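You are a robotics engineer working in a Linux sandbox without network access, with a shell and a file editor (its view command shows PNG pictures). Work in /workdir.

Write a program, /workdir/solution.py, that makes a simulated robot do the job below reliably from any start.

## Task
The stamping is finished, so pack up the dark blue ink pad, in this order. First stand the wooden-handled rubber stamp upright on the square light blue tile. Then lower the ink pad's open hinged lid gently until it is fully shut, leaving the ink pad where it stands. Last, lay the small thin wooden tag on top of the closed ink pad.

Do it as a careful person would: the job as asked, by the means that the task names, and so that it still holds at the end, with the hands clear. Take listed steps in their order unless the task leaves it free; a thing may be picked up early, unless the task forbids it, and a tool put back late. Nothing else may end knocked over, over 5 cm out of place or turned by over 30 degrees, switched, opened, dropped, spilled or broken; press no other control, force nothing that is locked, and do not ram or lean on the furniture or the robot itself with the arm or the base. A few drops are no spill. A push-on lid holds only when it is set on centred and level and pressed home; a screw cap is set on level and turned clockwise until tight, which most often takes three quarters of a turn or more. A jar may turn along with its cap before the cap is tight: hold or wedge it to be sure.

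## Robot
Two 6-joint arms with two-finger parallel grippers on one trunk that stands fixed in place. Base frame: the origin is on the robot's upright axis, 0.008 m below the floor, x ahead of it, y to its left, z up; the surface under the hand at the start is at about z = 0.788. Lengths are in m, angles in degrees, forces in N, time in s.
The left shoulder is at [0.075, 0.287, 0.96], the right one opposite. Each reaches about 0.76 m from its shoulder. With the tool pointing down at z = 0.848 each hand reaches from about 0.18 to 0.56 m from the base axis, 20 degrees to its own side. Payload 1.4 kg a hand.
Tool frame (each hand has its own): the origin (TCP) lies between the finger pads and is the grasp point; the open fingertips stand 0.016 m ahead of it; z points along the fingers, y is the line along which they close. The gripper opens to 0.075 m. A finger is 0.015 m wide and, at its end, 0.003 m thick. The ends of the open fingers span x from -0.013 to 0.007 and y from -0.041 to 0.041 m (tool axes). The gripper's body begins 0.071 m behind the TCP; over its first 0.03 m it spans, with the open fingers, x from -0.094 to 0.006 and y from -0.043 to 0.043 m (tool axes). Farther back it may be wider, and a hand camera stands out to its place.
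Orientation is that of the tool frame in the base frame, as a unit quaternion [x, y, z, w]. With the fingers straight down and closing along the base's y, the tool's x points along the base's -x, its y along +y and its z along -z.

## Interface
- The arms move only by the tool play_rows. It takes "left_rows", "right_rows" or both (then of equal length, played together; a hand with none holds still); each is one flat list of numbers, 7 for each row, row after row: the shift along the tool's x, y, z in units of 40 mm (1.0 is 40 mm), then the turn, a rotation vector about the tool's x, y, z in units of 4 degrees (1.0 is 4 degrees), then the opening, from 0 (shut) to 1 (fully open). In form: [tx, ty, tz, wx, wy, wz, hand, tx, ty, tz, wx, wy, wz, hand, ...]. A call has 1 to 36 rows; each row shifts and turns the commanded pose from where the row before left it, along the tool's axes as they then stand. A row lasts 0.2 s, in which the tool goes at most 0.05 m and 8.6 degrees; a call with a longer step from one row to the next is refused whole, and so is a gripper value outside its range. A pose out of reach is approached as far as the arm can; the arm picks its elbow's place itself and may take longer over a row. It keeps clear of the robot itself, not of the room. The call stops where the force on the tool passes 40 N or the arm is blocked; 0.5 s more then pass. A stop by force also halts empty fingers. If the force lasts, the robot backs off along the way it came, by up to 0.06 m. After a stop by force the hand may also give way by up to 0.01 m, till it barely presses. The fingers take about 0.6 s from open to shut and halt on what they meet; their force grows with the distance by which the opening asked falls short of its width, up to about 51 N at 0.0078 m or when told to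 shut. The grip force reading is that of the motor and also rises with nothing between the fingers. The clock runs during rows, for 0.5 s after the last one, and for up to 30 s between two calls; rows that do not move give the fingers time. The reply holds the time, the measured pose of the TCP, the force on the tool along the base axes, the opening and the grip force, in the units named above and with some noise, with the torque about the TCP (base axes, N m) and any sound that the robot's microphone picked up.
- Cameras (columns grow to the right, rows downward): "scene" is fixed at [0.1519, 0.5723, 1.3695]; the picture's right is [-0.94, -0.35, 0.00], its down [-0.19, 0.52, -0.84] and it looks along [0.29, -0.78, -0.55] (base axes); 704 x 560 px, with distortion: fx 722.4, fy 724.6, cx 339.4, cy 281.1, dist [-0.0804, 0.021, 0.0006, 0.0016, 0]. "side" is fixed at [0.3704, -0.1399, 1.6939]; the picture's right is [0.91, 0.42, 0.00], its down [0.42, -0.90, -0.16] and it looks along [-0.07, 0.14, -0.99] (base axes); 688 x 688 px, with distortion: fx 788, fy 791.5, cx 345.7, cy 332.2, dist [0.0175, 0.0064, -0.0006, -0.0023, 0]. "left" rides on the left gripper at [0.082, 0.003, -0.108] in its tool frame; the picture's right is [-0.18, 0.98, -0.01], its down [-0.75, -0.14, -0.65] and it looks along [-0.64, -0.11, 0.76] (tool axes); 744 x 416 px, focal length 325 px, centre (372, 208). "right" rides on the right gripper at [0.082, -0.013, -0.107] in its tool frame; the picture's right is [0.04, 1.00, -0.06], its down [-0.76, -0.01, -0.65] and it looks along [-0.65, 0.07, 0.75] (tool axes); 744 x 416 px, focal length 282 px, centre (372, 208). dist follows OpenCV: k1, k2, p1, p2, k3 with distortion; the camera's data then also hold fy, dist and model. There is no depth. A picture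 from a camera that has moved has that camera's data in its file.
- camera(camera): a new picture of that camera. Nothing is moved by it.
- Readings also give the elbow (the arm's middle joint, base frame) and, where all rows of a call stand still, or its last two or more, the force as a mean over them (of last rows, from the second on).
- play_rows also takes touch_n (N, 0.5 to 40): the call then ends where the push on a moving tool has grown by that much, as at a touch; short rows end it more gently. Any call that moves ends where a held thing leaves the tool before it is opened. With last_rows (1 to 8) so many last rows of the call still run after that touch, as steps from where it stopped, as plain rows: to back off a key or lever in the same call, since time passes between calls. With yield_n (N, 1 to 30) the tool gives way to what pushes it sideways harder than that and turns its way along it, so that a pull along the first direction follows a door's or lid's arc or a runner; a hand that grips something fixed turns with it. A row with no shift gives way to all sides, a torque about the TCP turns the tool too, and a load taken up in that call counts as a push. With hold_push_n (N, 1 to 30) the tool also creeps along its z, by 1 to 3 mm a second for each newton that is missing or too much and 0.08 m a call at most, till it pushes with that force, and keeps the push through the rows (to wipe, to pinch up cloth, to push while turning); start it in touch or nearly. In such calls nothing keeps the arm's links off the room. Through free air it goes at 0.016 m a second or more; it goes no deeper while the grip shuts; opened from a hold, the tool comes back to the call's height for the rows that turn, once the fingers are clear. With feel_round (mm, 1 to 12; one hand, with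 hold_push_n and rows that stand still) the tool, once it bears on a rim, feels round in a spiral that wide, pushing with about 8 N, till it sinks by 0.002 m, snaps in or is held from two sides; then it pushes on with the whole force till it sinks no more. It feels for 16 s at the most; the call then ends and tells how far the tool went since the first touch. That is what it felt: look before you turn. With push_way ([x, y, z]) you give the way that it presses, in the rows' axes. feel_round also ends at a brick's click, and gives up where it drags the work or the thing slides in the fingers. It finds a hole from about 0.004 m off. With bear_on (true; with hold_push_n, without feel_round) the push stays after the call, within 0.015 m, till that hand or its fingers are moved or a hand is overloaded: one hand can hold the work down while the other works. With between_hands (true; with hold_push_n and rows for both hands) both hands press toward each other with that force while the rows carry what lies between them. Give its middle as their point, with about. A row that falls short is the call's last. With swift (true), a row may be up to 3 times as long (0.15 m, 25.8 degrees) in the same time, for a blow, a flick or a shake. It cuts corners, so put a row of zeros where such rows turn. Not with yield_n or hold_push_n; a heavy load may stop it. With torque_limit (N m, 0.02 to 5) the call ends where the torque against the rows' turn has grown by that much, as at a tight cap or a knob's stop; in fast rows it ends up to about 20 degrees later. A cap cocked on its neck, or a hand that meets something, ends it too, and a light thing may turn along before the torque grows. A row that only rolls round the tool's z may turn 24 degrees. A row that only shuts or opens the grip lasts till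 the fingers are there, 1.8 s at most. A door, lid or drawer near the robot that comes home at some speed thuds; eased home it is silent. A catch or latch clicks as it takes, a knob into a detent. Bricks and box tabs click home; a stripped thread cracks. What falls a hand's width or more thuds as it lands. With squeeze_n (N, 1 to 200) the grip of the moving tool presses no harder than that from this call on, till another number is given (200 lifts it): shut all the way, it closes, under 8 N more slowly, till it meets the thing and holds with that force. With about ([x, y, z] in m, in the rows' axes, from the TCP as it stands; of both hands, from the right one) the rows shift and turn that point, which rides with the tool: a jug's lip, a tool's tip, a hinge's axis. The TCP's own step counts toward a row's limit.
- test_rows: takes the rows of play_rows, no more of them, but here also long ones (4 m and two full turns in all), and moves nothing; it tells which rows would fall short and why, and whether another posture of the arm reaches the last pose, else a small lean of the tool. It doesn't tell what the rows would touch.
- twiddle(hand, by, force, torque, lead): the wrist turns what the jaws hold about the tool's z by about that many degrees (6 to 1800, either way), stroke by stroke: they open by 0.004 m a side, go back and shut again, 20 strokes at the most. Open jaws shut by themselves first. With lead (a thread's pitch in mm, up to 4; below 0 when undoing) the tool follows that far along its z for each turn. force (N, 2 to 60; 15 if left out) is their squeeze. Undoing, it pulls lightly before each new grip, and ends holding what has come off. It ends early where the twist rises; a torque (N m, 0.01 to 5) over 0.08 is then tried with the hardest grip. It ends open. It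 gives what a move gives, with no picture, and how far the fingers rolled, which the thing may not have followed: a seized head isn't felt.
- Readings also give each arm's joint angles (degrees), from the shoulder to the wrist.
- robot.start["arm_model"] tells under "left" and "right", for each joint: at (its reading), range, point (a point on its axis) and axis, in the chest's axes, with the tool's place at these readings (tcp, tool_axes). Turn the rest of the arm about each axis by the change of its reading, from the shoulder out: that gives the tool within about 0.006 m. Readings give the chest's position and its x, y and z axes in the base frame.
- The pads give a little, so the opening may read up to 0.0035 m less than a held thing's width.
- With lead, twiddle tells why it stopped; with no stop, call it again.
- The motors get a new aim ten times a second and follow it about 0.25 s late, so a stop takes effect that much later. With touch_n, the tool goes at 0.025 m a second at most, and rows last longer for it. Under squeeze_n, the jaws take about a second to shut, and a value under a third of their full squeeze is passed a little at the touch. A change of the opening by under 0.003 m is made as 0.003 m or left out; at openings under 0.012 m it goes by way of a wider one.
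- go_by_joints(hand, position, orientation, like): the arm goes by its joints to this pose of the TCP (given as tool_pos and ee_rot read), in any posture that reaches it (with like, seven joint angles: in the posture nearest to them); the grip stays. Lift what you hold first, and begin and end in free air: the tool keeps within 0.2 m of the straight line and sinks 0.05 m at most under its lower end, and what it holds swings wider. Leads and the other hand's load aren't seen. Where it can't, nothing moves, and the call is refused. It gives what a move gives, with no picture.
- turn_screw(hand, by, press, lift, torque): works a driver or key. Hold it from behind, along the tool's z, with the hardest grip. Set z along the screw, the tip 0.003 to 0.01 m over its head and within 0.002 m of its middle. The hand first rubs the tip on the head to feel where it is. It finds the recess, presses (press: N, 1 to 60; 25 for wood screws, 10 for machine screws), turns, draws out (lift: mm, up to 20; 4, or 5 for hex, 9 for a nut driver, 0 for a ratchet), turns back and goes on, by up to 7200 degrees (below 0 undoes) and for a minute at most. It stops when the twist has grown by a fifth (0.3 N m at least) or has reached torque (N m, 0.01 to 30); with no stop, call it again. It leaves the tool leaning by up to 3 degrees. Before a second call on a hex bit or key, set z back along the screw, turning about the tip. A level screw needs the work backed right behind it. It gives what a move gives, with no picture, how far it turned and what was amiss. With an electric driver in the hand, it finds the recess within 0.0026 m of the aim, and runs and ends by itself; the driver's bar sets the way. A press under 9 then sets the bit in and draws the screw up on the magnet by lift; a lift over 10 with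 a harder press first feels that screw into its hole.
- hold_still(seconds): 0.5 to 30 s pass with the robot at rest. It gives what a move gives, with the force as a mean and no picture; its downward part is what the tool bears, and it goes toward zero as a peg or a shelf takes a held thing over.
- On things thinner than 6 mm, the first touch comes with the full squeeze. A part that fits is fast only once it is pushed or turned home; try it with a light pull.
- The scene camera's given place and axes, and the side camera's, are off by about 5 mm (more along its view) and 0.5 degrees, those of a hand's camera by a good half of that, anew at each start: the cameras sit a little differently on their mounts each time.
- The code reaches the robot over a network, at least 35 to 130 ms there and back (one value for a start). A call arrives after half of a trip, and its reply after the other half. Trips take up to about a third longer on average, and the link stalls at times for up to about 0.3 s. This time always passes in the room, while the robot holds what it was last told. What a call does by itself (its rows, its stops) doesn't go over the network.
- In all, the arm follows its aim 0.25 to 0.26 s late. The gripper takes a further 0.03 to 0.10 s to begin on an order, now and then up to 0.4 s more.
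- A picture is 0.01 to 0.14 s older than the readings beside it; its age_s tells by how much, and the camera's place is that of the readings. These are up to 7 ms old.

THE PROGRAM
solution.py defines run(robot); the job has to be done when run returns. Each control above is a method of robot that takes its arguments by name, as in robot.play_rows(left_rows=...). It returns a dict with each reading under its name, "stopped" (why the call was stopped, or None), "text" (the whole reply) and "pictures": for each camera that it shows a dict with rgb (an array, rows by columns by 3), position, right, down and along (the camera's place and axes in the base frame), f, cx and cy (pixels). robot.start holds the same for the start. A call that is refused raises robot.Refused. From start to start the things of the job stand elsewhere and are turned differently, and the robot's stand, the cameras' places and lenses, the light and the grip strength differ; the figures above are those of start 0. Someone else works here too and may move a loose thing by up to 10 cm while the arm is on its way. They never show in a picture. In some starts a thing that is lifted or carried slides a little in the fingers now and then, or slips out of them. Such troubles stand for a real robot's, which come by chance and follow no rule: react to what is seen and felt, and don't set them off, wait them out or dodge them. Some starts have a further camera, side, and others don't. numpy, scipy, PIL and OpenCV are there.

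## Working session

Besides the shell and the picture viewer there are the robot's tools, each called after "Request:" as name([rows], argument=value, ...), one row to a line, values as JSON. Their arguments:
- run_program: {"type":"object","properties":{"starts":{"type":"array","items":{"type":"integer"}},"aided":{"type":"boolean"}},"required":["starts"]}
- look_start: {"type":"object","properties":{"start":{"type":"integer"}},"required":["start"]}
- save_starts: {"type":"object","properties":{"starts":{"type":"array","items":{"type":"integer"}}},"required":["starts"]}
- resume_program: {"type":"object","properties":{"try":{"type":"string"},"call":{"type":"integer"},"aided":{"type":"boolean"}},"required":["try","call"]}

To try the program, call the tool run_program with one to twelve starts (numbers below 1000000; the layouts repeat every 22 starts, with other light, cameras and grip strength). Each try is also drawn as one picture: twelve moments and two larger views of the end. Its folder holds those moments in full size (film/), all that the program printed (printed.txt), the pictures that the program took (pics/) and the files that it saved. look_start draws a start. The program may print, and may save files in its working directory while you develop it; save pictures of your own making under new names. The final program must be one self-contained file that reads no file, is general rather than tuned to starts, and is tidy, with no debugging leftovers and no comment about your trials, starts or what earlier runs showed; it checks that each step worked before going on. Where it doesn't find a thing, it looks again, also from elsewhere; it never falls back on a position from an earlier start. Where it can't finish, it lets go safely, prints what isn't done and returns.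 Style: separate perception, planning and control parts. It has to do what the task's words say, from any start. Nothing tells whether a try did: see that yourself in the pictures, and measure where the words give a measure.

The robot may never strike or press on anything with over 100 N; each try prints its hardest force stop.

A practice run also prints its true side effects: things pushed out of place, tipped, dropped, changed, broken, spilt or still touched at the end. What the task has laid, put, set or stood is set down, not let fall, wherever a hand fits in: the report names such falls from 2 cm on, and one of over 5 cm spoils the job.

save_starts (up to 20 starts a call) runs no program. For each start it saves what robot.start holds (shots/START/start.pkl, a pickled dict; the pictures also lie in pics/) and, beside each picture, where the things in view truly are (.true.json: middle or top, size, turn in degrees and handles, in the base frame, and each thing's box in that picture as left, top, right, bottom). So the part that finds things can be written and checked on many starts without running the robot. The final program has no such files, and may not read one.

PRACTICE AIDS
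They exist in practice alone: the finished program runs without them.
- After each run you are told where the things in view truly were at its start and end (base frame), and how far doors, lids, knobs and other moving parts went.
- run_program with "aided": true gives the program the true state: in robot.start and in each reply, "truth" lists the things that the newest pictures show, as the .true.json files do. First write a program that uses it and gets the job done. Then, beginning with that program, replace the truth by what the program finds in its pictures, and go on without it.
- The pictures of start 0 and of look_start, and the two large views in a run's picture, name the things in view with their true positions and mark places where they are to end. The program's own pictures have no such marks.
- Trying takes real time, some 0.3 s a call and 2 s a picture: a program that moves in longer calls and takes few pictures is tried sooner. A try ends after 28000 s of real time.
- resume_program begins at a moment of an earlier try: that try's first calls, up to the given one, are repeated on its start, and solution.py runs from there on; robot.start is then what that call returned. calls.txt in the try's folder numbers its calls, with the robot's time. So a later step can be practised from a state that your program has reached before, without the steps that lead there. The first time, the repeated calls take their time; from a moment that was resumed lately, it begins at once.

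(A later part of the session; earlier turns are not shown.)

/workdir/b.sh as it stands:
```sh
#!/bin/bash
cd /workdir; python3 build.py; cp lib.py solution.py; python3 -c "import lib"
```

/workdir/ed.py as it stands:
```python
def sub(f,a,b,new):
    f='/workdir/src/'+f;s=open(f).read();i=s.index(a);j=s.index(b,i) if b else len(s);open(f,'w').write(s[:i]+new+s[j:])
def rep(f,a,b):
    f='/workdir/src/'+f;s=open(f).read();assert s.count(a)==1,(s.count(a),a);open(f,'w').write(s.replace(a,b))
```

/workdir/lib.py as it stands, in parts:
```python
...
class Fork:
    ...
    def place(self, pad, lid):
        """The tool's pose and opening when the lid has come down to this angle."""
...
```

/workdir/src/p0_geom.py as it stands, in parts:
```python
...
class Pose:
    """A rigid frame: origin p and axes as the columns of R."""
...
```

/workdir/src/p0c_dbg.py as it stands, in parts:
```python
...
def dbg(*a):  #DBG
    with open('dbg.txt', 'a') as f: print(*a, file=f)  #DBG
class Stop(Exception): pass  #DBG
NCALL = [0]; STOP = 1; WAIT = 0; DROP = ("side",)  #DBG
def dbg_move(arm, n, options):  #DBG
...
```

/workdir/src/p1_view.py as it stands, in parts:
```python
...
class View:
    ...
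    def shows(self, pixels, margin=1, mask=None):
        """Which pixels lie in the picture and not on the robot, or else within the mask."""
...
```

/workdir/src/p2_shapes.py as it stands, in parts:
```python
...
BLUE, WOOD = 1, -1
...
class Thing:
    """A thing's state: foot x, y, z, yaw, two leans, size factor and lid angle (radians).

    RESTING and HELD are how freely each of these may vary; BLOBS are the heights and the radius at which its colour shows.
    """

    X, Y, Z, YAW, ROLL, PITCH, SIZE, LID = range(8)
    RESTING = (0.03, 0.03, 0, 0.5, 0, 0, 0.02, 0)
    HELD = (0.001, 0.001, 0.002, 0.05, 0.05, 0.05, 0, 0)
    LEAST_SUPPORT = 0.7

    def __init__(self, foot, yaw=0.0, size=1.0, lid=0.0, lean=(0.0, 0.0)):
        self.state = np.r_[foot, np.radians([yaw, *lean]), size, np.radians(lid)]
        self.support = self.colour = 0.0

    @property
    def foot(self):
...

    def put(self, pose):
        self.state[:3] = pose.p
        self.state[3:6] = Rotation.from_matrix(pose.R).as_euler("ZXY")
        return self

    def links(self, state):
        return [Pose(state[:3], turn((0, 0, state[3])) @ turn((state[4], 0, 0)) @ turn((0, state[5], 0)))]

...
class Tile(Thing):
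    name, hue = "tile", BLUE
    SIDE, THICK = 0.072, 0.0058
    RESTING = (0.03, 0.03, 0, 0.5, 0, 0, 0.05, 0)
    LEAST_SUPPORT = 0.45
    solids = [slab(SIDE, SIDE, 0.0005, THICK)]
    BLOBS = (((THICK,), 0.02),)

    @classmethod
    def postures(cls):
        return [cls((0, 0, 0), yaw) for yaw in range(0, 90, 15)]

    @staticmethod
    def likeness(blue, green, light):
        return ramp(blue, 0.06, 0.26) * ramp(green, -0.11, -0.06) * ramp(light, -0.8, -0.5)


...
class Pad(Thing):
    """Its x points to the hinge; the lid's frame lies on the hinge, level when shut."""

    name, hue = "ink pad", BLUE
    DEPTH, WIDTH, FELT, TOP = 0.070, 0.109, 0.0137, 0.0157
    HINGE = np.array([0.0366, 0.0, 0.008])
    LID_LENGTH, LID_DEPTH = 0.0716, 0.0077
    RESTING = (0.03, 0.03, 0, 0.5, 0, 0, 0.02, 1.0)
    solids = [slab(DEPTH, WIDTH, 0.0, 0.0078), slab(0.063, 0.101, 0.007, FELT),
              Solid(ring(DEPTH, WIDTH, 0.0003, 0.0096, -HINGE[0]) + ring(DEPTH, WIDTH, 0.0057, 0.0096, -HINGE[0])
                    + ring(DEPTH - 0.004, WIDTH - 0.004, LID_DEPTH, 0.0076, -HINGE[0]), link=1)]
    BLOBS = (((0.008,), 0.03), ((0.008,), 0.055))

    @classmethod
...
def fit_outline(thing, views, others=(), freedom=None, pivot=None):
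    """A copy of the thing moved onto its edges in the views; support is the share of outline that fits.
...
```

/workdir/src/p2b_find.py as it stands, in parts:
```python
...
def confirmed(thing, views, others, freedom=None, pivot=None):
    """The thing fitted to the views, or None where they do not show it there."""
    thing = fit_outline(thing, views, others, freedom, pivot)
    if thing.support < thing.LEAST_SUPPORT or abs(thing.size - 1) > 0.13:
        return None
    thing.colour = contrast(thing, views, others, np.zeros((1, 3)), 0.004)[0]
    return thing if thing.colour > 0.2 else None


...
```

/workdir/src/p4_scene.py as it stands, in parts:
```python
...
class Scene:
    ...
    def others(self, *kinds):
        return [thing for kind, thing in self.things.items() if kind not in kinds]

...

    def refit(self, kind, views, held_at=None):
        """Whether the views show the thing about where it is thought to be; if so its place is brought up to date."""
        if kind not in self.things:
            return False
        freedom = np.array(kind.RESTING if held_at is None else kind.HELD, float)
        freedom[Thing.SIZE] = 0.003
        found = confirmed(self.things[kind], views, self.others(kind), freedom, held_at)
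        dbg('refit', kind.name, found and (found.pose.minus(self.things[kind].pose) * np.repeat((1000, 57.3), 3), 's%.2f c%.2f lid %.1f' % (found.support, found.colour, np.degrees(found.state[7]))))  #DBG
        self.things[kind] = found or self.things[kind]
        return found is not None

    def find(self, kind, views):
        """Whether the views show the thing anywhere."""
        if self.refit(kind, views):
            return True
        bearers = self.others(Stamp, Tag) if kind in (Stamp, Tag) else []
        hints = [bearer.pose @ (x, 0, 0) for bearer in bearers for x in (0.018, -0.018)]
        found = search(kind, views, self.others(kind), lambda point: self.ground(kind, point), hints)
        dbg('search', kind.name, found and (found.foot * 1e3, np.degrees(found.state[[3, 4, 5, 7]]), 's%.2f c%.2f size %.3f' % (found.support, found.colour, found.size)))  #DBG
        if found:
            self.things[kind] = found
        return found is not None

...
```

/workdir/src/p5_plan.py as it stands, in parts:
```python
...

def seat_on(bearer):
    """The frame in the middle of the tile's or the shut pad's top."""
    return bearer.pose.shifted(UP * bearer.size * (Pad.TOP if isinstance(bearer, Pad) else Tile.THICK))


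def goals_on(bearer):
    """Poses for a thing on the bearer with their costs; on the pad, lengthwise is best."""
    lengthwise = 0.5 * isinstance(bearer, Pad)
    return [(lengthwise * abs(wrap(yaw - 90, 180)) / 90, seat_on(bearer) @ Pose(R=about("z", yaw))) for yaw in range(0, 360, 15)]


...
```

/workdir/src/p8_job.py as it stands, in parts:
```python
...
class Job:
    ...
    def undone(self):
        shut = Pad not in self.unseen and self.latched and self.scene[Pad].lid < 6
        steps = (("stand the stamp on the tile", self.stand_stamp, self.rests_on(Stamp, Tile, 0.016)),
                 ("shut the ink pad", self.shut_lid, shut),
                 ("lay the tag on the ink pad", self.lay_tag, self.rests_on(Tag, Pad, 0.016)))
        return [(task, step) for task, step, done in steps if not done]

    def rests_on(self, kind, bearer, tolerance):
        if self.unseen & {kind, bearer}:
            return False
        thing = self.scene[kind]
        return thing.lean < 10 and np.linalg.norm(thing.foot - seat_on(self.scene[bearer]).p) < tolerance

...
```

Request:
run_program(starts=[7,21,13,4], aided=true)

```text
start 7: the program ran to its end; ended at 114 s after 80 calls; force stops 0; side effects: none; picture: runs/029_start7/film.png
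truly, at the start (base frame, m): rubber stamp middle [0.719, 0.041, 0.835], turned -90.0 degrees; drip tile middle [0.594, -0.044, 0.79], turned 172.0 degrees; ink pad lid middle [0.766, 0.041, 0.79], turned to 180.0 degrees (shut 0.0, open 180.0); wooden tag middle [0.522, 0.252, 0.789], turned -17.0 degrees; ink pad middle [0.693, 0.041, 0.794], turned -90.0 degrees
truly, at the end (base frame, m): rubber stamp middle [0.591, -0.046, 0.828], turned -84.0 degrees; drip tile middle [0.594, -0.044, 0.79], turned 172.0 degrees; ink pad lid middle [0.732, 0.04, 0.832], turned to 85.3 degrees (shut 0.0, open 180.0); wooden tag middle [0.522, 0.252, 0.789], turned -17.0 degrees; ink pad middle [0.693, 0.041, 0.794], turned -90.0 degrees; short jute-wrapped can middle [0.806, 0.142, 0.82], turned -93.0 degrees; tall jute-wrapped can middle [0.88, 0.143, 0.845], turned -44.0 degrees; button middle [0.742, -0.124, 0.789], turned -43.0 degrees; button middle [0.779, -0.113, 0.789], turned -97.0 degrees; button middle [0.814, -0.161, 0.789], turned 7.0 degrees; button middle [0.713, -0.223, 0.789], turned 81.0 degrees; red paint pot middle [0.857, 0.365, 0.81], turned -45.0 degrees; button middle [0.785, -0.262, 0.789], turned 24.0 degrees; glue brush middle [1.072, 0.156, 0.791], turned -139.0 degrees; wide blue brush middle [0.743, 0.466, 0.793], turned -76.0 degrees; thin red brush middle [0.783, 0.487, 0.79], turned -77.0 degrees
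truly, parts that move: ink pad lid turns from 0 (shut) to 180 (open) degrees: 180 at the start, 85.2 to 180 on the way, 85.3 at the end; glue gun trigger turns from 0 (shut) to 24 (open) degrees: -0 at the start, -0 to -0 on the way, -0 at the end; loaded hot glue stick slides from 0 (shut) to 46 (open) mm: 0 at the start, 0 to 0 on the way, 0 at the end

start 21: the program ran to its end; ended at 117 s after 79 calls; force stops 0; side effects: none; picture: runs/029_start21/film.png
truly, at the start (base frame, m): rubber stamp middle [0.498, -0.098, 0.826], turned -95.0 degrees; drip tile middle [0.397, -0.217, 0.78], turned 15.0 degrees; ink pad lid middle [0.544, -0.102, 0.78], turned to 180.0 degrees (shut 0.0, open 180.0); wooden tag middle [0.509, 0.045, 0.779], turned 7.0 degrees; ink pad middle [0.471, -0.096, 0.784], turned -95.0 degrees; button middle [0.493, -0.359, 0.779], turned -63.0 degrees; tall jute-wrapped can middle [0.586, 0.028, 0.834], turned -75.0 degrees; crayon middle [0.446, -0.447, 0.781], turned -58.0 degrees; button middle [0.557, -0.347, 0.779], turned -34.0 degrees; button middle [0.591, -0.302, 0.779], turned -119.0 degrees; button middle [0.535, -0.4, 0.779], turned 53.0 degrees; short jute-wrapped can middle [0.654, -0.038, 0.813], turned -90.0 degrees; button middle [0.563, -0.41, 0.779], turned -14.0 degrees; hot glue gun middle [0.571, -0.463, 0.83], turned 141.0 degrees
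truly, at the end (base frame, m): rubber stamp middle [0.395, -0.219, 0.818], turned -89.0 degrees; drip tile middle [0.397, -0.217, 0.78], turned 15.0 degrees; ink pad lid middle [0.51, -0.099, 0.822], turned to 85.1 degrees (shut 0.0, open 180.0); wooden tag middle [0.509, 0.045, 0.779], turned 7.0 degrees; ink pad middle [0.471, -0.095, 0.784], turned -95.0 degrees; tall jute-wrapped can middle [0.586, 0.028, 0.834], turned -75.0 degrees; button middle [0.591, -0.302, 0.779], turned -119.0 degrees; short jute-wrapped can middle [0.654, -0.038, 0.813], turned -90.0 degrees; button middle [0.557, -0.347, 0.779], turned -34.0 degrees; button middle [0.493, -0.359, 0.779], turned -63.0 degrees; button middle [0.535, -0.4, 0.779], turned 53.0 degrees; button middle [0.563, -0.41, 0.779], turned -14.0 degrees; crayon middle [0.446, -0.447, 0.781], turned -58.0 degrees; hot glue gun middle [0.571, -0.463, 0.83], turned 141.0 degrees; glue gun trigger middle [0.567, -0.459, 0.813], turned to -0.0 degrees (shut 0.0, open 24.0); loaded hot glue stick middle [0.608, -0.492, 0.881], slid to 0.0 (shut 0.0, open 0.046)
truly, parts that move: ink pad lid turns from 0 (shut) to 180 (open) degrees: 180 at the start, 85.1 to 180 on the way, 85.1 at the end; glue gun trigger turns from 0 (shut) to 24 (open) degrees: -0 at the start, -0 to -0 on the way, -0 at the end; loaded hot glue stick slides from 0 (shut) to 46 (open) mm: 0 at the start, 0 to 0 on the way, 0 at the end

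start 13: the program ran to its end; ended at 108 s after 75 calls; force stops 0; side effects: none; picture: runs/029_start13/film.png
truly, at the start (base frame, m): rubber stamp middle [0.474, -0.079, 0.83], turned -95.0 degrees; drip tile middle [0.345, -0.048, 0.784], turned -139.0 degrees; ink pad lid middle [0.521, -0.084, 0.784], turned to 180.0 degrees (shut 0.0, open 180.0); wooden tag middle [0.331, 0.079, 0.783], turned 128.0 degrees; ink pad middle [0.448, -0.077, 0.788], turned -95.0 degrees; button middle [0.435, -0.271, 0.783], turned -9.0 degrees; button middle [0.439, -0.327, 0.783], turned 136.0 degrees; button middle [0.5, -0.258, 0.783], turned 41.0 degrees; button middle [0.453, -0.377, 0.783], turned -1.0 degrees; button middle [0.548, -0.324, 0.783], turned -104.0 degrees; tall jute-wrapped can middle [0.632, 0.093, 0.838], turned -63.0 degrees; crayon middle [0.451, -0.474, 0.785], turned -60.0 degrees; wide blue brush middle [0.535, 0.357, 0.787], turned -88.0 degrees; short jute-wrapped can middle [0.667, 0.004, 0.815], turned -56.0 degrees
truly, at the end (base frame, m): rubber stamp middle [0.344, -0.047, 0.822], turned -95.0 degrees; drip tile middle [0.345, -0.048, 0.784], turned -139.0 degrees; ink pad lid middle [0.485, -0.08, 0.826], turned to 83.5 degrees (shut 0.0, open 180.0); wooden tag middle [0.331, 0.079, 0.783], turned 128.0 degrees; ink pad middle [0.447, -0.077, 0.788], turned -95.0 degrees; button middle [0.5, -0.258, 0.783], turned 41.0 degrees; button middle [0.435, -0.271, 0.783], turned -9.0 degrees; tall jute-wrapped can middle [0.632, 0.093, 0.838], turned -63.0 degrees; short jute-wrapped can middle [0.667, 0.004, 0.815], turned -56.0 degrees; button middle [0.439, -0.327, 0.783], turned 136.0 degrees; button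 middle [0.548, -0.324, 0.783], turned -104.0 degrees; button middle [0.453, -0.377, 0.783], turned -1.0 degrees; red paint pot middle [0.643, 0.226, 0.804], turned -141.0 degrees; glue brush middle [0.847, -0.025, 0.785], turned -89.0 degrees; wide blue brush middle [0.535, 0.357, 0.787], turned -88.0 degrees; thin red brush middle [0.586, 0.351, 0.785], turned -82.0 degrees
truly, parts that move: ink pad lid turns from 0 (shut) to 180 (open) degrees: 180 at the start, 83.5 to 180 on the way, 83.5 at the end; glue gun trigger turns from 0 (shut) to 24 (open) degrees: -0 at the start, -0 to -0 on the way, -0 at the end; loaded hot glue stick slides from 0 (shut) to 46 (open) mm: 0 at the start, 0 to 0 on the way, 0 at the end

start 4: the program ran to its end; ended at 119 s after 80 calls; force stops 0; side effects: none; picture: runs/029_start4/film.png
truly, at the start (base frame, m): rubber stamp middle [0.489, -0.027, 0.83], turned -84.0 degrees; drip tile middle [0.388, -0.201, 0.785], turned -116.0 degrees; ink pad lid middle [0.535, -0.022, 0.784], turned to 180.0 degrees (shut 0.0, open 180.0); wooden tag middle [0.454, 0.151, 0.783], turned -5.0 degrees; ink pad middle [0.462, -0.029, 0.789], turned -84.0 degrees; button middle [0.505, -0.216, 0.783], turned -41.0 degrees; button middle [0.531, -0.207, 0.783], turned 17.0 degrees; short jute-wrapped can middle [0.597, 0.107, 0.815], turned -139.0 degrees; button middle [0.525, -0.294, 0.783], turned 125.0 degrees; button middle [0.562, -0.235, 0.783], turned 68.0 degrees; wide blue brush middle [0.486, 0.373, 0.788], turned -68.0 degrees
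truly, at the end (base frame, m): rubber stamp middle [0.385, -0.203, 0.822], turned -85.0 degrees; drip tile middle [0.388, -0.201, 0.785], turned -116.0 degrees; ink pad lid middle [0.5, -0.025, 0.827], turned to 82.1 degrees (shut 0.0, open 180.0); wooden tag middle [0.454, 0.151, 0.783], turned -5.0 degrees; ink pad middle [0.463, -0.029, 0.789], turned -83.0 degrees; button middle [0.531, -0.207, 0.783], turned 17.0 degrees; button middle [0.505, -0.216, 0.783], turned -41.0 degrees; button middle [0.562, -0.235, 0.783], turned 68.0 degrees; short jute-wrapped can middle [0.597, 0.107, 0.815], turned -139.0 degrees; button middle [0.525, -0.294, 0.783], turned 125.0 degrees; button middle [0.622, -0.294, 0.783], turned -8.0 degrees; tall jute-wrapped can middle [0.667, 0.136, 0.836], turned -76.0 degrees; crayon middle [0.513, -0.389, 0.786], turned -63.0 degrees; red paint pot middle [0.622, 0.286, 0.804], turned -100.0 degrees; hot glue gun middle [0.618, -0.43, 0.834], turned 41.0 degrees; glue gun trigger middle [0.623, -0.427, 0.817], turned to -0.0 degrees (shut 0.0, open 24.0)
truly, parts that move: ink pad lid turns from 0 (shut) to 180 (open) degrees: 180 at the start, 82.1 to 180 on the way, 82.1 at the end; glue gun trigger turns from 0 (shut) to 24 (open) degrees: -0 at the start, -0 to -0 on the way, -0 at the end; loaded hot glue stick slides from 0 (shut) to 46 (open) mm: 0 at the start, 0 to 0 on the way, 0 at the end
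```

```bash
cd /workdir && cat > /tmp/e.py <<'EOF'
import sys; sys.path.insert(0,'/workdir')
from ed import *
rep('p2_shapes.py','''    RESTING and HELD are how freely each of these may vary; BLOBS are the heights and the radius at which its colour shows.
''','''    RESTING, PROPPED (on some edge) and HELD are how freely each of these may vary.
    BLOBS are the heights and the radius at which its colour shows.
''')
rep('p2_shapes.py','''    HELD = (0.001''','''    PROPPED = (0.03, 0.03, 0.004, 0.5, 0.15, 0.15, 0.003, 0)
    HELD = (0.001''')
rep('p2_shapes.py','''    def put(self, pose):''','''    def variants(self):
        """The states in which it may be found again in its place."""
        return [self]

    def put(self, pose):''')
rep('p2_shapes.py','''    def links(self, state):
        base = super''','''    def variants(self):
        return [self] + [Pad(self.foot, self.yaw, self.size, lid) for lid in (2, 75, 95, 180) if abs(lid - self.lid) > 12]

    def links(self, state):
        base = super''')
rep('p2b_find.py','''    thing = fit_outline(thing, views, others, freedom, pivot)
''','''    thing = fit_outline(thing, views, others, freedom, pivot)
    if pivot is None and thing.hue == WOOD and 0.4 < thing.support < 0.85:
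        propped = fit_outline(thing, views, others, thing.PROPPED)
        thing = propped if propped.support > thing.support + 0.12 else thing
''')
sub('p4_scene.py','    def refit(self','        dbg(\'refit\'','''    def refit(self, kind, views, held_at=None, guesses=None):
        """Whether the views show the thing about where it is thought to be; if so its place is brought up to date."""
        freedom = np.array(kind.RESTING if held_at is None else kind.HELD, float)
        freedom[Thing.SIZE] = 0.003
        fits = [confirmed(guess, views, self.others(kind), freedom, held_at) for guess in guesses or [self[kind]]]
        if len(fits) > 1: dbg('variants', [f and '%.0f:%.2f+%.2f' % (f.lid, f.support, f.colour) for f in fits])  #DBG
        found = max(filter(None, fits), key=lambda fit: fit.support + fit.colour, default=None)
''')
rep('p4_scene.py','''        if self.refit(kind, views):
            return True''','''        if kind in self.things and self.refit(kind, views, guesses=self[kind].variants()):
            return True''')
rep('p0c_dbg.py','STOP = 1; WAIT = 0; DROP = ("side",)','STOP = 0; WAIT = 0; DROP = ()')
EOF
python3 /tmp/e.py && ./b.sh; cat src/p1_view.py
```

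```text
# =============================================================================
# Perception: cameras and the table top
# =============================================================================

WORK_AREA = np.array([(0.18, -0.48), (0.95, 0.48)])


class View:
    """One picture with its lens and the best known pose of its camera."""

    def __init__(self, name, picture):
        self.name = name
        self.rgb = np.ascontiguousarray(picture["rgb"], dtype=np.uint8)
        axes = np.column_stack([picture[k] for k in ("right", "down", "along")])
        self.given = Pose(picture["position"], Rotation.from_matrix(axes).as_matrix())
        self.pose = self.given
        self.pivot = self.given.p
        self.matches = None
        self.focal = np.array([picture["f"], picture.get("fy", picture["f"])], float)
        self.centre = np.array([picture["cx"], picture["cy"]], float) - 0.5
        self.dist = np.array(picture.get("dist", np.zeros(5)), float)
        self.free = np.ones(self.rgb.shape[:2], np.uint8)
        self.smooth = cv2.GaussianBlur(self.rgb.astype(np.float32), (0, 0), 0.7)
        self.white = np.zeros(3, np.float32)

    def distort(self, n):
        if not self.dist.any():
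            return n
        k1, k2, p1, p2, k3 = self.dist
        x, y = n[..., 0], n[..., 1]
        r2 = np.minimum(x * x + y * y, 1.0)
        radial = 1 + r2 * (k1 + r2 * (k2 + r2 * k3))
        return np.stack([x * radial + 2 * p1 * x * y + p2 * (r2 + 2 * x * x),
                         y * radial + p1 * (r2 + 2 * y * y) + 2 * p2 * x * y], -1)

    def project(self, points, pose=None):
        pose = pose or self.pose
        c = (np.asarray(points) - pose.p) @ pose.R
        n = c[..., :2] / np.maximum(c[..., 2:], 1e-4)
        return self.distort(n) * self.focal + self.centre

    def normalised(self, pixels):
        seen = (np.asarray(pixels, float) - self.centre) / self.focal
        n = seen
        for _ in range(5 if self.dist.any() else 0):
            n = n + seen - self.distort(n)
        return n

    def rays(self, pixels, pose=None):
        n = self.normalised(pixels)
        return unit(np.concatenate([n, np.ones_like(n[..., :1])], -1)) @ (pose or self.pose).R.T

    def on_level(self, pixels, z, pose=None):
        """Where the pixels' rays meet the level plane at height z."""
        pose = pose or self.pose
        d = self.rays(pixels, pose)
        return pose.p + d * ((z - pose.p[2]) / np.minimum(d[..., 2:], -1e-3))

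    def shows(self, pixels, margin=1, mask=None):
        """Which pixels lie in the picture and not on the robot, or else within the mask."""
        h, w = self.free.shape
        u, v = pixels[..., 0], pixels[..., 1]
        inside = (u >= margin) & (u <= w - 1 - margin) & (v >= margin) & (v <= h - 1 - margin)
        rows = np.clip(np.round(v), 0, h - 1).astype(int)
        cols = np.clip(np.round(u), 0, w - 1).astype(int)
        return inside & ((self.free if mask is None else mask)[rows, cols] > 0)

    def colours(self, pixels):
        at = np.clip(pixels, -1e4, 1e4).astype(np.float32)
        flat = at.reshape(at.shape[0], -1, 2)
        got = cv2.remap(self.smooth, flat, None, cv2.INTER_LINEAR, borderMode=cv2.BORDER_REPLICATE)
        return got.reshape(at.shape[:-1] + (3,))

    def balance(self, z):
        """Take the brighter half of what lies on the table's level as white."""
        pixels = self.project(level_grid(*WORK_AREA, z, 0.008)).reshape(-1, 2)
        pixels = pixels[self.shows(pixels)]
        rgb = self.colours(pixels) if len(pixels) > 50 else self.smooth[::8, ::8].reshape(-1, 3)
        self.white = np.log(np.median(rgb[rgb.sum(1) >= np.median(rgb.sum(1))], 0) + 12)

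    def tints(self, pixels):
        """How much bluer, greener and lighter than the table these pixels are."""
        red, green, blue = np.moveaxis(np.log(self.colours(pixels) + 12) - self.white, -1, 0)
        return blue - red, green - (red + blue) / 2, (red + green + blue) / 3


def level_grid(low, high, z, cell):
    x, y = np.meshgrid(np.arange(low[0], high[0], cell), np.arange(low[1], high[1], cell))
    return np.dstack([x, y, np.full_like(x, z)])


def grain(view, grid, blur):
    """The table's pattern as seen from above, free of shading, and where it is valid."""
    pixels = view.project(grid)
    rgb = view.colours(pixels)
    to_camera = view.pose.p - grid
    distance = np.linalg.norm(to_camera, axis=-1)
    footprint = distance ** 2 / np.maximum(to_camera[..., 2], 1e-3) / view.focal[0]
    valid = view.shows(pixels) & (footprint < 0.005) & (rgb[..., 2] < 1.3 * rgb[..., 0] + 8)
    valid = cv2.erode(valid.astype(np.uint8), np.ones((3, 3), np.uint8)).astype(np.float32)
    grey = np.log(rgb.mean(-1) + 10)

    def mean(image, sigma):
        return cv2.GaussianBlur(image * valid, (0, 0), sigma) / (cv2.GaussianBlur(valid, (0, 0), sigma) + 1e-4)

    detail = mean(grey, blur) - mean(grey, 4 * blur)
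    return detail / np.sqrt(mean(detail ** 2, 5 * blur) + 2e-5) * valid, valid


def known_grain(references, grid, blur):
    """The table's pattern from the first of the references that shows each spot."""
    pattern, covered = grain(references[0], grid, blur)
    for view in references[1:]:
        more, valid = grain(view, grid, blur)
        pattern, covered = pattern + more * (1 - covered), np.maximum(covered, valid)
    return pattern, covered


def peak_offset(left, middle, right):
    return 0.5 * (left - right) / np.minimum(left - 2 * middle + right, -1e-9)


def match_table(references, view, z, cell, search, span):
    """Spots of the table top and the pixels of the view that show them."""
    ahead = unit(view.pose.R[:2, 2]) * span * 0.6
    middle = view.pose.p[:2] + ahead if view.name in HANDS else view.on_level(view.centre, z)[:2]
    grid = level_grid(middle - span, middle + span, z, cell)
    known, known_valid = known_grain(references, grid, 1.1)
    seen, seen_valid = grain(view, grid, 1.1)
    half, reach = 12, int(search / cell)
    box = (2 * half + 1,) * 2
    usable = (cv2.blur(seen_valid, box) > 0.85) & (cv2.blur(known_valid, box) > 0.6)
    stride = int(max(7, np.sqrt(usable.sum() / 350)))
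    known = np.pad(known, reach)
    here, there = [], []
    for r in range(half, seen.shape[0] - half, stride):
        for c in range(half, seen.shape[1] - half, stride):
            if not usable[r, c]:
                continue
            window = known[r - half:r + half + 1 + 2 * reach, c - half:c + half + 1 + 2 * reach]
            score = cv2.matchTemplate(window, seen[r - half:r + half + 1, c - half:c + half + 1], cv2.TM_CCOEFF_NORMED)
            _, best, _, (i, j) = cv2.minMaxLoc(score)
            if 0.5 < best < 0.999 and 0 < i < 2 * reach and 0 < j < 2 * reach:
                shift = (i + peak_offset(*score[j, i - 1:i + 2]) - reach, j + peak_offset(*score[j - 1:j + 2, i]) - reach, 0)
                here.append(grid[r, c])
                there.append(grid[r, c] + np.array(shift) * cell)
    return np.reshape(there, (-1, 3)), view.project(np.reshape(here, (-1, 3)))


def agreeing(view, spots, pixels, tolerance):
    """The largest set of matches that one plane explains."""
    if len(spots) < 10:
        return np.zeros(len(spots), bool)
    ideal = view.normalised(pixels) * view.focal
    _, mask = cv2.findHomography(spots[:, :2] * 1000, ideal, cv2.RANSAC, tolerance, maxIters=5000, confidence=0.999)
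    return np.zeros(len(spots), bool) if mask is None else mask.ravel() > 0


def register(references, view, z, doubt):
    """Set view.pose so that the table's pattern lies as in the references; gives the matches or None."""
    guess = view.pose
    span = float(np.clip(0.12 + 0.9 * (guess.p[2] - z), 0.2, 0.36))
    doubts = np.repeat(doubt, 3)
    matches = None
    for cell, search, tolerance in ((0.002, 0.012 + 0.6 * doubt[1], 5.0), (0.0013, 0.012, 2.0), (0.001, 0.004, 1.2)):
        spots, pixels = match_table(references, view, z, cell, search, span)
        keep = agreeing(view, spots, pixels, tolerance)
        if keep.sum() < 12:
            matches = None
            continue

        def misfit(x):
            return (view.project(spots[keep], guess.nudged(x * doubts)) - pixels[keep]).ravel()

        x = robust_fit(misfit, view.pose.minus(guess) / doubts, 50.0, 2500.0, 3)
        x = robust_fit(misfit, x, tolerance / 2, 1.0, 3)
        view.pose = guess.nudged(x * doubts)
        close = np.median(np.abs(misfit(x))) < 0.6 and keep.sum() >= 20 and np.abs(x).max() < 5
        matches = (spots[keep], pixels[keep]) if close else None
        view.dbg = getattr(view,'dbg',[]) + [(len(keep), int(keep.sum()), round(float(np.median(np.abs(misfit(x)))),2))]  #DBG
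    if matches is None:
        view.pose = guess
    return matches


def level_world(reference, views, z):
    """Adjust the table's height and all cameras together; each view holds its matches and pivot."""
    everyone = [reference] + views
    doubts = np.concatenate([np.repeat((0.005, 0.06) if v.name in HANDS else (0.006, 0.009), 3) for v in everyone])
    frames = [Pose(v.pivot) for v in everyone]
    known = [reference.project(v.matches[0]) for v in views]

    def poses(x):
        return [f.nudged(x[6 * i:6 * i + 6]) @ f.inv() @ v.given for i, (v, f) in enumerate(zip(everyone, frames))]

    def misfit(x):
        first, *rest = poses(x[:-1] * doubts)
        return np.concatenate([(v.project(reference.on_level(pixels, z + x[-1] * 0.012, first), pose) - v.matches[1]).ravel()
                               for v, pose, pixels in zip(views, rest, known)])

    x = np.concatenate([(v.pose @ v.given.inv() @ f).minus(f) for v, f in zip(everyone, frames)]) / doubts
    x = robust_fit(misfit, robust_fit(misfit, np.r_[x, 0], 5.0, 100.0, 4), 0.5, 1.0, 4)
    for v, pose in zip(everyone, poses(x[:-1] * doubts)):
        v.pose = pose
    return float(z + x[-1] * 0.012)
```

```bash
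cd /workdir && cat > /tmp/e.py <<'EOF'
import sys; sys.path.insert(0,'/workdir')
from ed import *
sub('p5_plan.py','def seat_on','def goals_on','''def seat_on(bearer):
    """The frame on the tile's or the shut pad's top at which a thing is set down."""
    return bearer.pose @ Pose(np.multiply(bearer.SEAT, bearer.size))


''')
rep('p2_shapes.py','''    SIDE, THICK = 0.072, 0.0058
''','''    SIDE, THICK = 0.072, 0.0058
    SEAT = (0, 0, THICK)
''')
rep('p2_shapes.py','''    HINGE = np''','''    SEAT = (-0.006, 0, TOP)
    HINGE = np''')
rep('p8_job.py','self.rests_on(Tag, Pad, 0.016)','self.rests_on(Tag, Pad, 0.026)')
EOF
python3 /tmp/e.py && ./b.sh
```

```text
(no output)
```

Request:
run_program(starts=[0,1,2,3,5,6,8,10], aided=true)

```text
start 0: the program ran to its end; ended at 248 s after 151 calls; force stops 0; side effects: none; picture: runs/030_start0/film.png
truly, at the start (base frame, m): rubber stamp middle [0.495, 0.007, 0.837], turned -83.0 degrees; drip tile middle [0.337, -0.086, 0.791], turned 54.0 degrees; ink pad lid middle [0.511, 0.009, 0.833], turned to 90.7 degrees (shut 0.0, open 180.0); wooden tag middle [0.335, 0.065, 0.79], turned 175.0 degrees; ink pad middle [0.469, 0.004, 0.795], turned -83.0 degrees; short jute-wrapped can middle [0.579, 0.104, 0.821], turned -88.0 degrees; button middle [0.536, -0.248, 0.79], turned 60.0 degrees; button middle [0.516, -0.287, 0.79], turned 161.0 degrees; button middle [0.582, -0.181, 0.79], turned -2.0 degrees; button middle [0.591, -0.254, 0.79], turned 33.0 degrees; button middle [0.63, -0.147, 0.79], turned -98.0 degrees
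truly, at the end (base frame, m): rubber stamp middle [0.335, -0.087, 0.829], turned -81.0 degrees; drip tile middle [0.337, -0.086, 0.791], turned 54.0 degrees; ink pad lid middle [0.469, 0.004, 0.802], turned to 0.0 degrees (shut 0.0, open 180.0); wooden tag middle [0.481, 0.004, 0.806], turned 97.0 degrees; ink pad middle [0.469, 0.004, 0.795], turned -83.0 degrees; short jute-wrapped can middle [0.579, 0.104, 0.821], turned -88.0 degrees; button middle [0.536, -0.248, 0.79], turned 60.0 degrees; button middle [0.516, -0.287, 0.79], turned 161.0 degrees; button middle [0.582, -0.181, 0.79], turned -2.0 degrees; button middle [0.591, -0.254, 0.79], turned 33.0 degrees; button middle [0.63, -0.147, 0.79], turned -98.0 degrees
truly, parts that move: ink pad lid turns from 0 (shut) to 180 (open) degrees: 90.7 at the start, -0 to 92.9 on the way, 0 at the end; glue gun trigger turns from 0 (shut) to 24 (open) degrees: -0 at the start, -0 to -0 on the way, -0 at the end; loaded hot glue stick slides from 0 (shut) to 46 (open) mm: 0 at the start, 0 to 0 on the way, 0 at the end
Setback: the tag is no longer where it was
The stamp stands on the tile, the ink pad is shut and the tag lies on it.

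start 1: the program ran to its end; ended at 219 s after 137 calls; force stops 0; side effects: none; picture: runs/030_start1/film.png
truly, at the start (base frame, m): rubber stamp middle [0.54, -0.109, 0.829], turned -97.0 degrees; drip tile middle [0.356, -0.157, 0.784], turned 34.0 degrees; ink pad lid middle [0.556, -0.111, 0.825], turned to 90.7 degrees (shut 0.0, open 180.0); wooden tag middle [0.41, 0.026, 0.782], turned -63.0 degrees; ink pad middle [0.514, -0.106, 0.788], turned -97.0 degrees; button middle [0.513, -0.353, 0.783], turned 94.0 degrees; button middle [0.595, -0.25, 0.783], turned -109.0 degrees; button middle [0.565, -0.347, 0.783], turned -56.0 degrees; crayon middle [0.511, -0.455, 0.785], turned -145.0 degrees; button middle [0.582, -0.39, 0.783], turned -30.0 degrees; button middle [0.567, -0.412, 0.783], turned 107.0 degrees; tall jute-wrapped can middle [0.661, 0.012, 0.836], turned -75.0 degrees
truly, at the end (base frame, m): rubber stamp middle [0.353, -0.156, 0.821], turned -102.0 degrees; drip tile middle [0.356, -0.157, 0.784], turned 34.0 degrees; ink pad lid middle [0.516, -0.106, 0.794], turned to 0.0 degrees (shut 0.0, open 180.0); wooden tag middle [0.531, -0.108, 0.798], turned -97.0 degrees; ink pad middle [0.516, -0.106, 0.788], turned -97.0 degrees; button middle [0.513, -0.353, 0.783], turned 94.0 degrees; button middle [0.595, -0.25, 0.783], turned -109.0 degrees
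truly, parts that move: ink pad lid turns from 0 (shut) to 180 (open) degrees: 90.7 at the start, 0 to 92 on the way, 0 at the end; glue gun trigger turns from 0 (shut) to 24 (open) degrees: -0 at the start, -0 to -0 on the way, -0 at the end; loaded hot glue stick slides from 0 (shut) to 46 (open) mm: 0 at the start, 0 to 0 on the way, 0 at the end
The stamp stands on the tile, the ink pad is shut and the tag lies on it.

start 2: the program ran to its end; ended at 236 s after 151 calls; force stops 0; side effects: none; picture: runs/030_start2/film.png
truly, at the start (base frame, m): rubber stamp middle [0.555, -0.06, 0.824], turned -87.0 degrees; drip tile middle [0.363, -0.11, 0.779], turned 78.0 degrees; ink pad lid middle [0.571, -0.059, 0.821], turned to 90.7 degrees (shut 0.0, open 180.0); wooden tag middle [0.407, 0.061, 0.778], turned 47.0 degrees; ink pad middle [0.528, -0.061, 0.783], turned -87.0 degrees; button middle [0.553, -0.274, 0.778], turned 19.0 degrees; button middle [0.577, -0.261, 0.778], turned -18.0 degrees; button middle [0.572, -0.324, 0.778], turned 99.0 degrees; button middle [0.593, -0.298, 0.778], turned -36.0 degrees; tall jute-wrapped can middle [0.636, 0.083, 0.834], turned -92.0 degrees
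truly, at the end (base frame, m): rubber stamp middle [0.362, -0.11, 0.817], turned -88.0 degrees; drip tile middle [0.363, -0.11, 0.779], turned 78.0 degrees; ink pad lid middle [0.525, -0.057, 0.79], turned to 0.0 degrees (shut 0.0, open 180.0); wooden tag middle [0.53, -0.059, 0.793], turned 51.0 degrees; ink pad middle [0.525, -0.057, 0.783], turned -88.0 degrees; button middle [0.553, -0.274, 0.778], turned 19.0 degrees; tall jute-wrapped can middle [0.636, 0.083, 0.834], turned -92.0 degrees; button middle [0.577, -0.261, 0.778], turned -18.0 degrees
truly, parts that move: ink pad lid turns from 0 (shut) to 180 (open) degrees: 90.7 at the start, -0 to 90.7 on the way, 0 at the end; glue gun trigger turns from 0 (shut) to 24 (open) degrees: -0 at the start, -0 to -0 on the way, -0 at the end
Setback: the tag is no longer where it was
The stamp stands on the tile, the ink pad is shut and the tag lies on it.

start 3: the program ran to its end; ended at 200 s after 130 calls; force stops 0; side effects: none; picture: runs/030_start3/film.png
truly, at the start (base frame, m): rubber stamp middle [0.507, -0.034, 0.826], turned -84.0 degrees; drip tile middle [0.321, 0.043, 0.781], turned 146.0 degrees; ink pad lid middle [0.523, -0.032, 0.822], turned to 90.7 degrees (shut 0.0, open 180.0); wooden tag middle [0.524, 0.135, 0.779], turned -38.0 degrees; ink pad middle [0.481, -0.036, 0.784], turned -84.0 degrees; button middle [0.521, -0.284, 0.779], turned -82.0 degrees; button middle [0.556, -0.273, 0.779], turned -2.0 degrees; wide blue brush middle [0.474, 0.355, 0.784], turned -80.0 degrees; crayon middle [0.538, -0.369, 0.782], turned -139.0 degrees; button middle [0.628, -0.22, 0.779], turned -35.0 degrees; button middle [0.635, -0.244, 0.779], turned 95.0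 degrees; button middle [0.609, -0.33, 0.779], turned 117.0 degrees
truly, at the end (base frame, m): rubber stamp middle [0.332, 0.039, 0.818], turned -78.0 degrees; drip tile middle [0.321, 0.043, 0.781], turned 146.0 degrees; ink pad lid middle [0.481, -0.037, 0.791], turned to 0.0 degrees (shut 0.0, open 180.0); wooden tag middle [0.493, -0.035, 0.795], turned -84.0 degrees; ink pad middle [0.481, -0.037, 0.784], turned -83.0 degrees; wide blue brush middle [0.474, 0.355, 0.784], turned -80.0 degrees; button middle [0.521, -0.284, 0.779], turned -82.0 degrees; button middle [0.556, -0.273, 0.779], turned -2.0 degrees
truly, parts that move: ink pad lid turns from 0 (shut) to 180 (open) degrees: 90.7 at the start, -0 to 91.4 on the way, 0 at the end; glue gun trigger turns from 0 (shut) to 24 (open) degrees: -0 at the start, -0 to -0 on the way, -0 at the end; loaded hot glue stick slides from 0 (shut) to 46 (open) mm: 0 at the start, 0 to 0 on the way, 0 at the end
Setback: a move was cut short: out of reach
Setback: a move was cut short: out of reach
The stamp stands on the tile, the ink pad is shut and the tag lies on it.

start 5: the program ran to its end; ended at 220 s after 132 calls; force stops 0; side effects: none; picture: runs/030_start5/film.png
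truly, at the start (base frame, m): rubber stamp middle [0.567, -0.071, 0.837], turned -87.0 degrees; drip tile middle [0.384, -0.165, 0.791], turned 36.0 degrees; ink pad lid middle [0.583, -0.07, 0.833], turned to 90.7 degrees (shut 0.0, open 180.0); wooden tag middle [0.36, 0.026, 0.79], turned 126.0 degrees; ink pad middle [0.541, -0.072, 0.795], turned -87.0 degrees; wide blue brush middle [0.526, 0.379, 0.795], turned -64.0 degrees; thin red brush middle [0.62, 0.382, 0.792], turned -88.0 degrees; button middle [0.571, -0.357, 0.79], turned 1.0 degrees; button middle [0.645, -0.215, 0.79], turned -45.0 degrees; button middle [0.574, -0.399, 0.79], turned 66.0 degrees; button middle [0.669, -0.221, 0.79], turned -123.0 degrees
truly, at the end (base frame, m): rubber stamp middle [0.383, -0.169, 0.829], turned -83.0 degrees; drip tile middle [0.384, -0.165, 0.791], turned 36.0 degrees; ink pad lid middle [0.541, -0.072, 0.802], turned to -0.0 degrees (shut 0.0, open 180.0); wooden tag middle [0.55, -0.071, 0.806], turned 93.0 degrees; ink pad middle [0.541, -0.072, 0.795], turned -87.0 degrees; wide blue brush middle [0.526, 0.379, 0.795], turned -64.0 degrees
truly, parts that move: ink pad lid turns from 0 (shut) to 180 (open) degrees: 90.7 at the start, -0 to 90.7 on the way, -0 at the end; glue gun trigger turns from 0 (shut) to 24 (open) degrees: -0 at the start, -0 to -0 on the way, -0 at the end
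The stamp stands on the tile, the ink pad is shut and the tag lies on it.

start 6: the program ran to its end; ended at 213 s after 136 calls; force stops 0; side effects: none; picture: runs/030_start6/film.png
truly, at the start (base frame, m): rubber stamp middle [0.672, -0.067, 0.831], turned -92.0 degrees; drip tile middle [0.574, -0.191, 0.785], turned -108.0 degrees; ink pad lid middle [0.687, -0.068, 0.827], turned to 90.7 degrees (shut 0.0, open 180.0); wooden tag middle [0.504, 0.102, 0.784], turned -53.0 degrees; ink pad middle [0.645, -0.067, 0.789], turned -92.0 degrees
truly, at the end (base frame, m): rubber stamp middle [0.572, -0.194, 0.823], turned -92.0 degrees; drip tile middle [0.574, -0.191, 0.785], turned -108.0 degrees; ink pad lid middle [0.646, -0.068, 0.796], turned to -0.0 degrees (shut 0.0, open 180.0); wooden tag middle [0.655, -0.065, 0.8], turned -39.0 degrees; ink pad middle [0.646, -0.068, 0.789], turned -92.0 degrees
truly, parts that move: ink pad lid turns from 0 (shut) to 180 (open) degrees: 90.7 at the start, -0 to 90.7 on the way, -0 at the end; glue gun trigger turns from 0 (shut) to 24 (open) degrees: -0 at the start, -0 to -0 on the way, -0 at the end; loaded hot glue stick slides from 0 (shut) to 46 (open) mm: 0 at the start, 0 to 0 on the way, 0 at the end
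The stamp stands on the tile, the ink pad is shut and the tag lies on it.

start 8: the program ran to its end; ended at 637 s after 394 calls; force stops 0; side effects: none; picture: runs/030_start8/film.png
truly, at the start (base frame, m): rubber stamp middle [0.722, 0.09, 0.83], turned -83.0 degrees; drip tile middle [0.545, -0.032, 0.785], turned -170.0 degrees; ink pad lid middle [0.738, 0.092, 0.827], turned to 90.7 degrees (shut 0.0, open 180.0); wooden tag middle [0.527, 0.12, 0.784], turned 113.0 degrees; ink pad middle [0.696, 0.087, 0.789], turned -83.0 degrees
truly, at the end (base frame, m): rubber stamp middle [0.545, -0.032, 0.822], turned -80.0 degrees; drip tile middle [0.545, -0.032, 0.785], turned -170.0 degrees; ink pad lid middle [0.699, 0.087, 0.795], turned to 0.0 degrees (shut 0.0, open 180.0); wooden tag middle [0.709, 0.09, 0.799], turned 149.0 degrees; ink pad middle [0.699, 0.087, 0.789], turned -84.0 degrees
truly, parts that move: ink pad lid turns from 0 (shut) to 180 (open) degrees: 90.7 at the start, -0 to 180 on the way, 0 at the end; glue gun trigger turns from 0 (shut) to 24 (open) degrees: -0 at the start, -0 to -0 on the way, -0 at the end
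Setback: a hand did not get to its place
Setback: a hand did not get to its place
Setback: a hand did not get to its place
Setback: a hand did not get to its place
Setback: a hand did not get to its place
Setback: a hand did not get to its place
Setback: a hand did not get to its place
Setback: a move was cut short: stopped in row 5 (left hand): the held thing left the tool; the commanded pose is now the measured one
The stamp stands on the tile, the ink pad is shut and the tag lies on it.

start 10: the program ran to its end; ended at 278 s after 175 calls; force stops 0; side effects: none; picture: runs/030_start10/film.png
truly, at the start (base frame, m): rubber stamp middle [0.504, -0.05, 0.828], turned -89.0 degrees; drip tile middle [0.294, -0.039, 0.783], turned -168.0 degrees; ink pad lid middle [0.551, -0.05, 0.783], turned to 180.0 degrees (shut 0.0, open 180.0); wooden tag middle [0.458, 0.153, 0.782], turned -4.0 degrees; ink pad middle [0.478, -0.051, 0.787], turned -89.0 degrees; tall jute-wrapped can middle [0.589, 0.101, 0.835], turned -138.0 degrees; button middle [0.537, -0.233, 0.782], turned -52.0 degrees; button middle [0.54, -0.284, 0.782], turned -51.0 degrees; button middle [0.583, -0.258, 0.782], turned 23.0 degrees; wide blue brush middle [0.495, 0.415, 0.786], turned -74.0 degrees; button middle [0.578, -0.299, 0.782], turned 79.0 degrees; short jute-wrapped can middle [0.645, 0.002, 0.815], turned -62.0 degrees; thin red brush middle [0.572, 0.392, 0.783], turned -77.0 degrees; button middle [0.607, -0.331, 0.782], turned -47.0 degrees
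truly, at the end (base frame, m): rubber stamp middle [0.293, -0.038, 0.82], turned -94.0 degrees; drip tile middle [0.294, -0.04, 0.783], turned -168.0 degrees; ink pad lid middle [0.48, -0.051, 0.793], turned to -0.0 degrees (shut 0.0, open 180.0); wooden tag middle [0.492, -0.052, 0.797], turned -87.0 degrees; ink pad middle [0.48, -0.051, 0.787], turned -88.0 degrees; tall jute-wrapped can middle [0.589, 0.101, 0.835], turned -138.0 degrees; button middle [0.537, -0.233, 0.782], turned -52.0 degrees; button middle [0.54, -0.284, 0.782], turned -51.0 degrees; button middle [0.583, -0.258, 0.782], turned 23.0 degrees; button middle [0.578, -0.299, 0.782], turned 79.0 degrees; short jute-wrapped can middle [0.645, 0.002, 0.815], turned -62.0 degrees; wide blue brush middle [0.495, 0.415, 0.786], turned -74.0 degrees
truly, parts that move: ink pad lid turns from 0 (shut) to 180 (open) degrees: 180 at the start, -0 to 180 on the way, -0 at the end; loaded hot glue stick slides from 0 (shut) to 46 (open) mm: 0 at the start, 0 to 0 on the way, 0 at the end; glue gun trigger turns from 0 (shut) to 24 (open) degrees: -0 at the start, -0 to -0 on the way, -0 at the end
The stamp stands on the tile, the ink pad is shut and the tag lies on it.
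```

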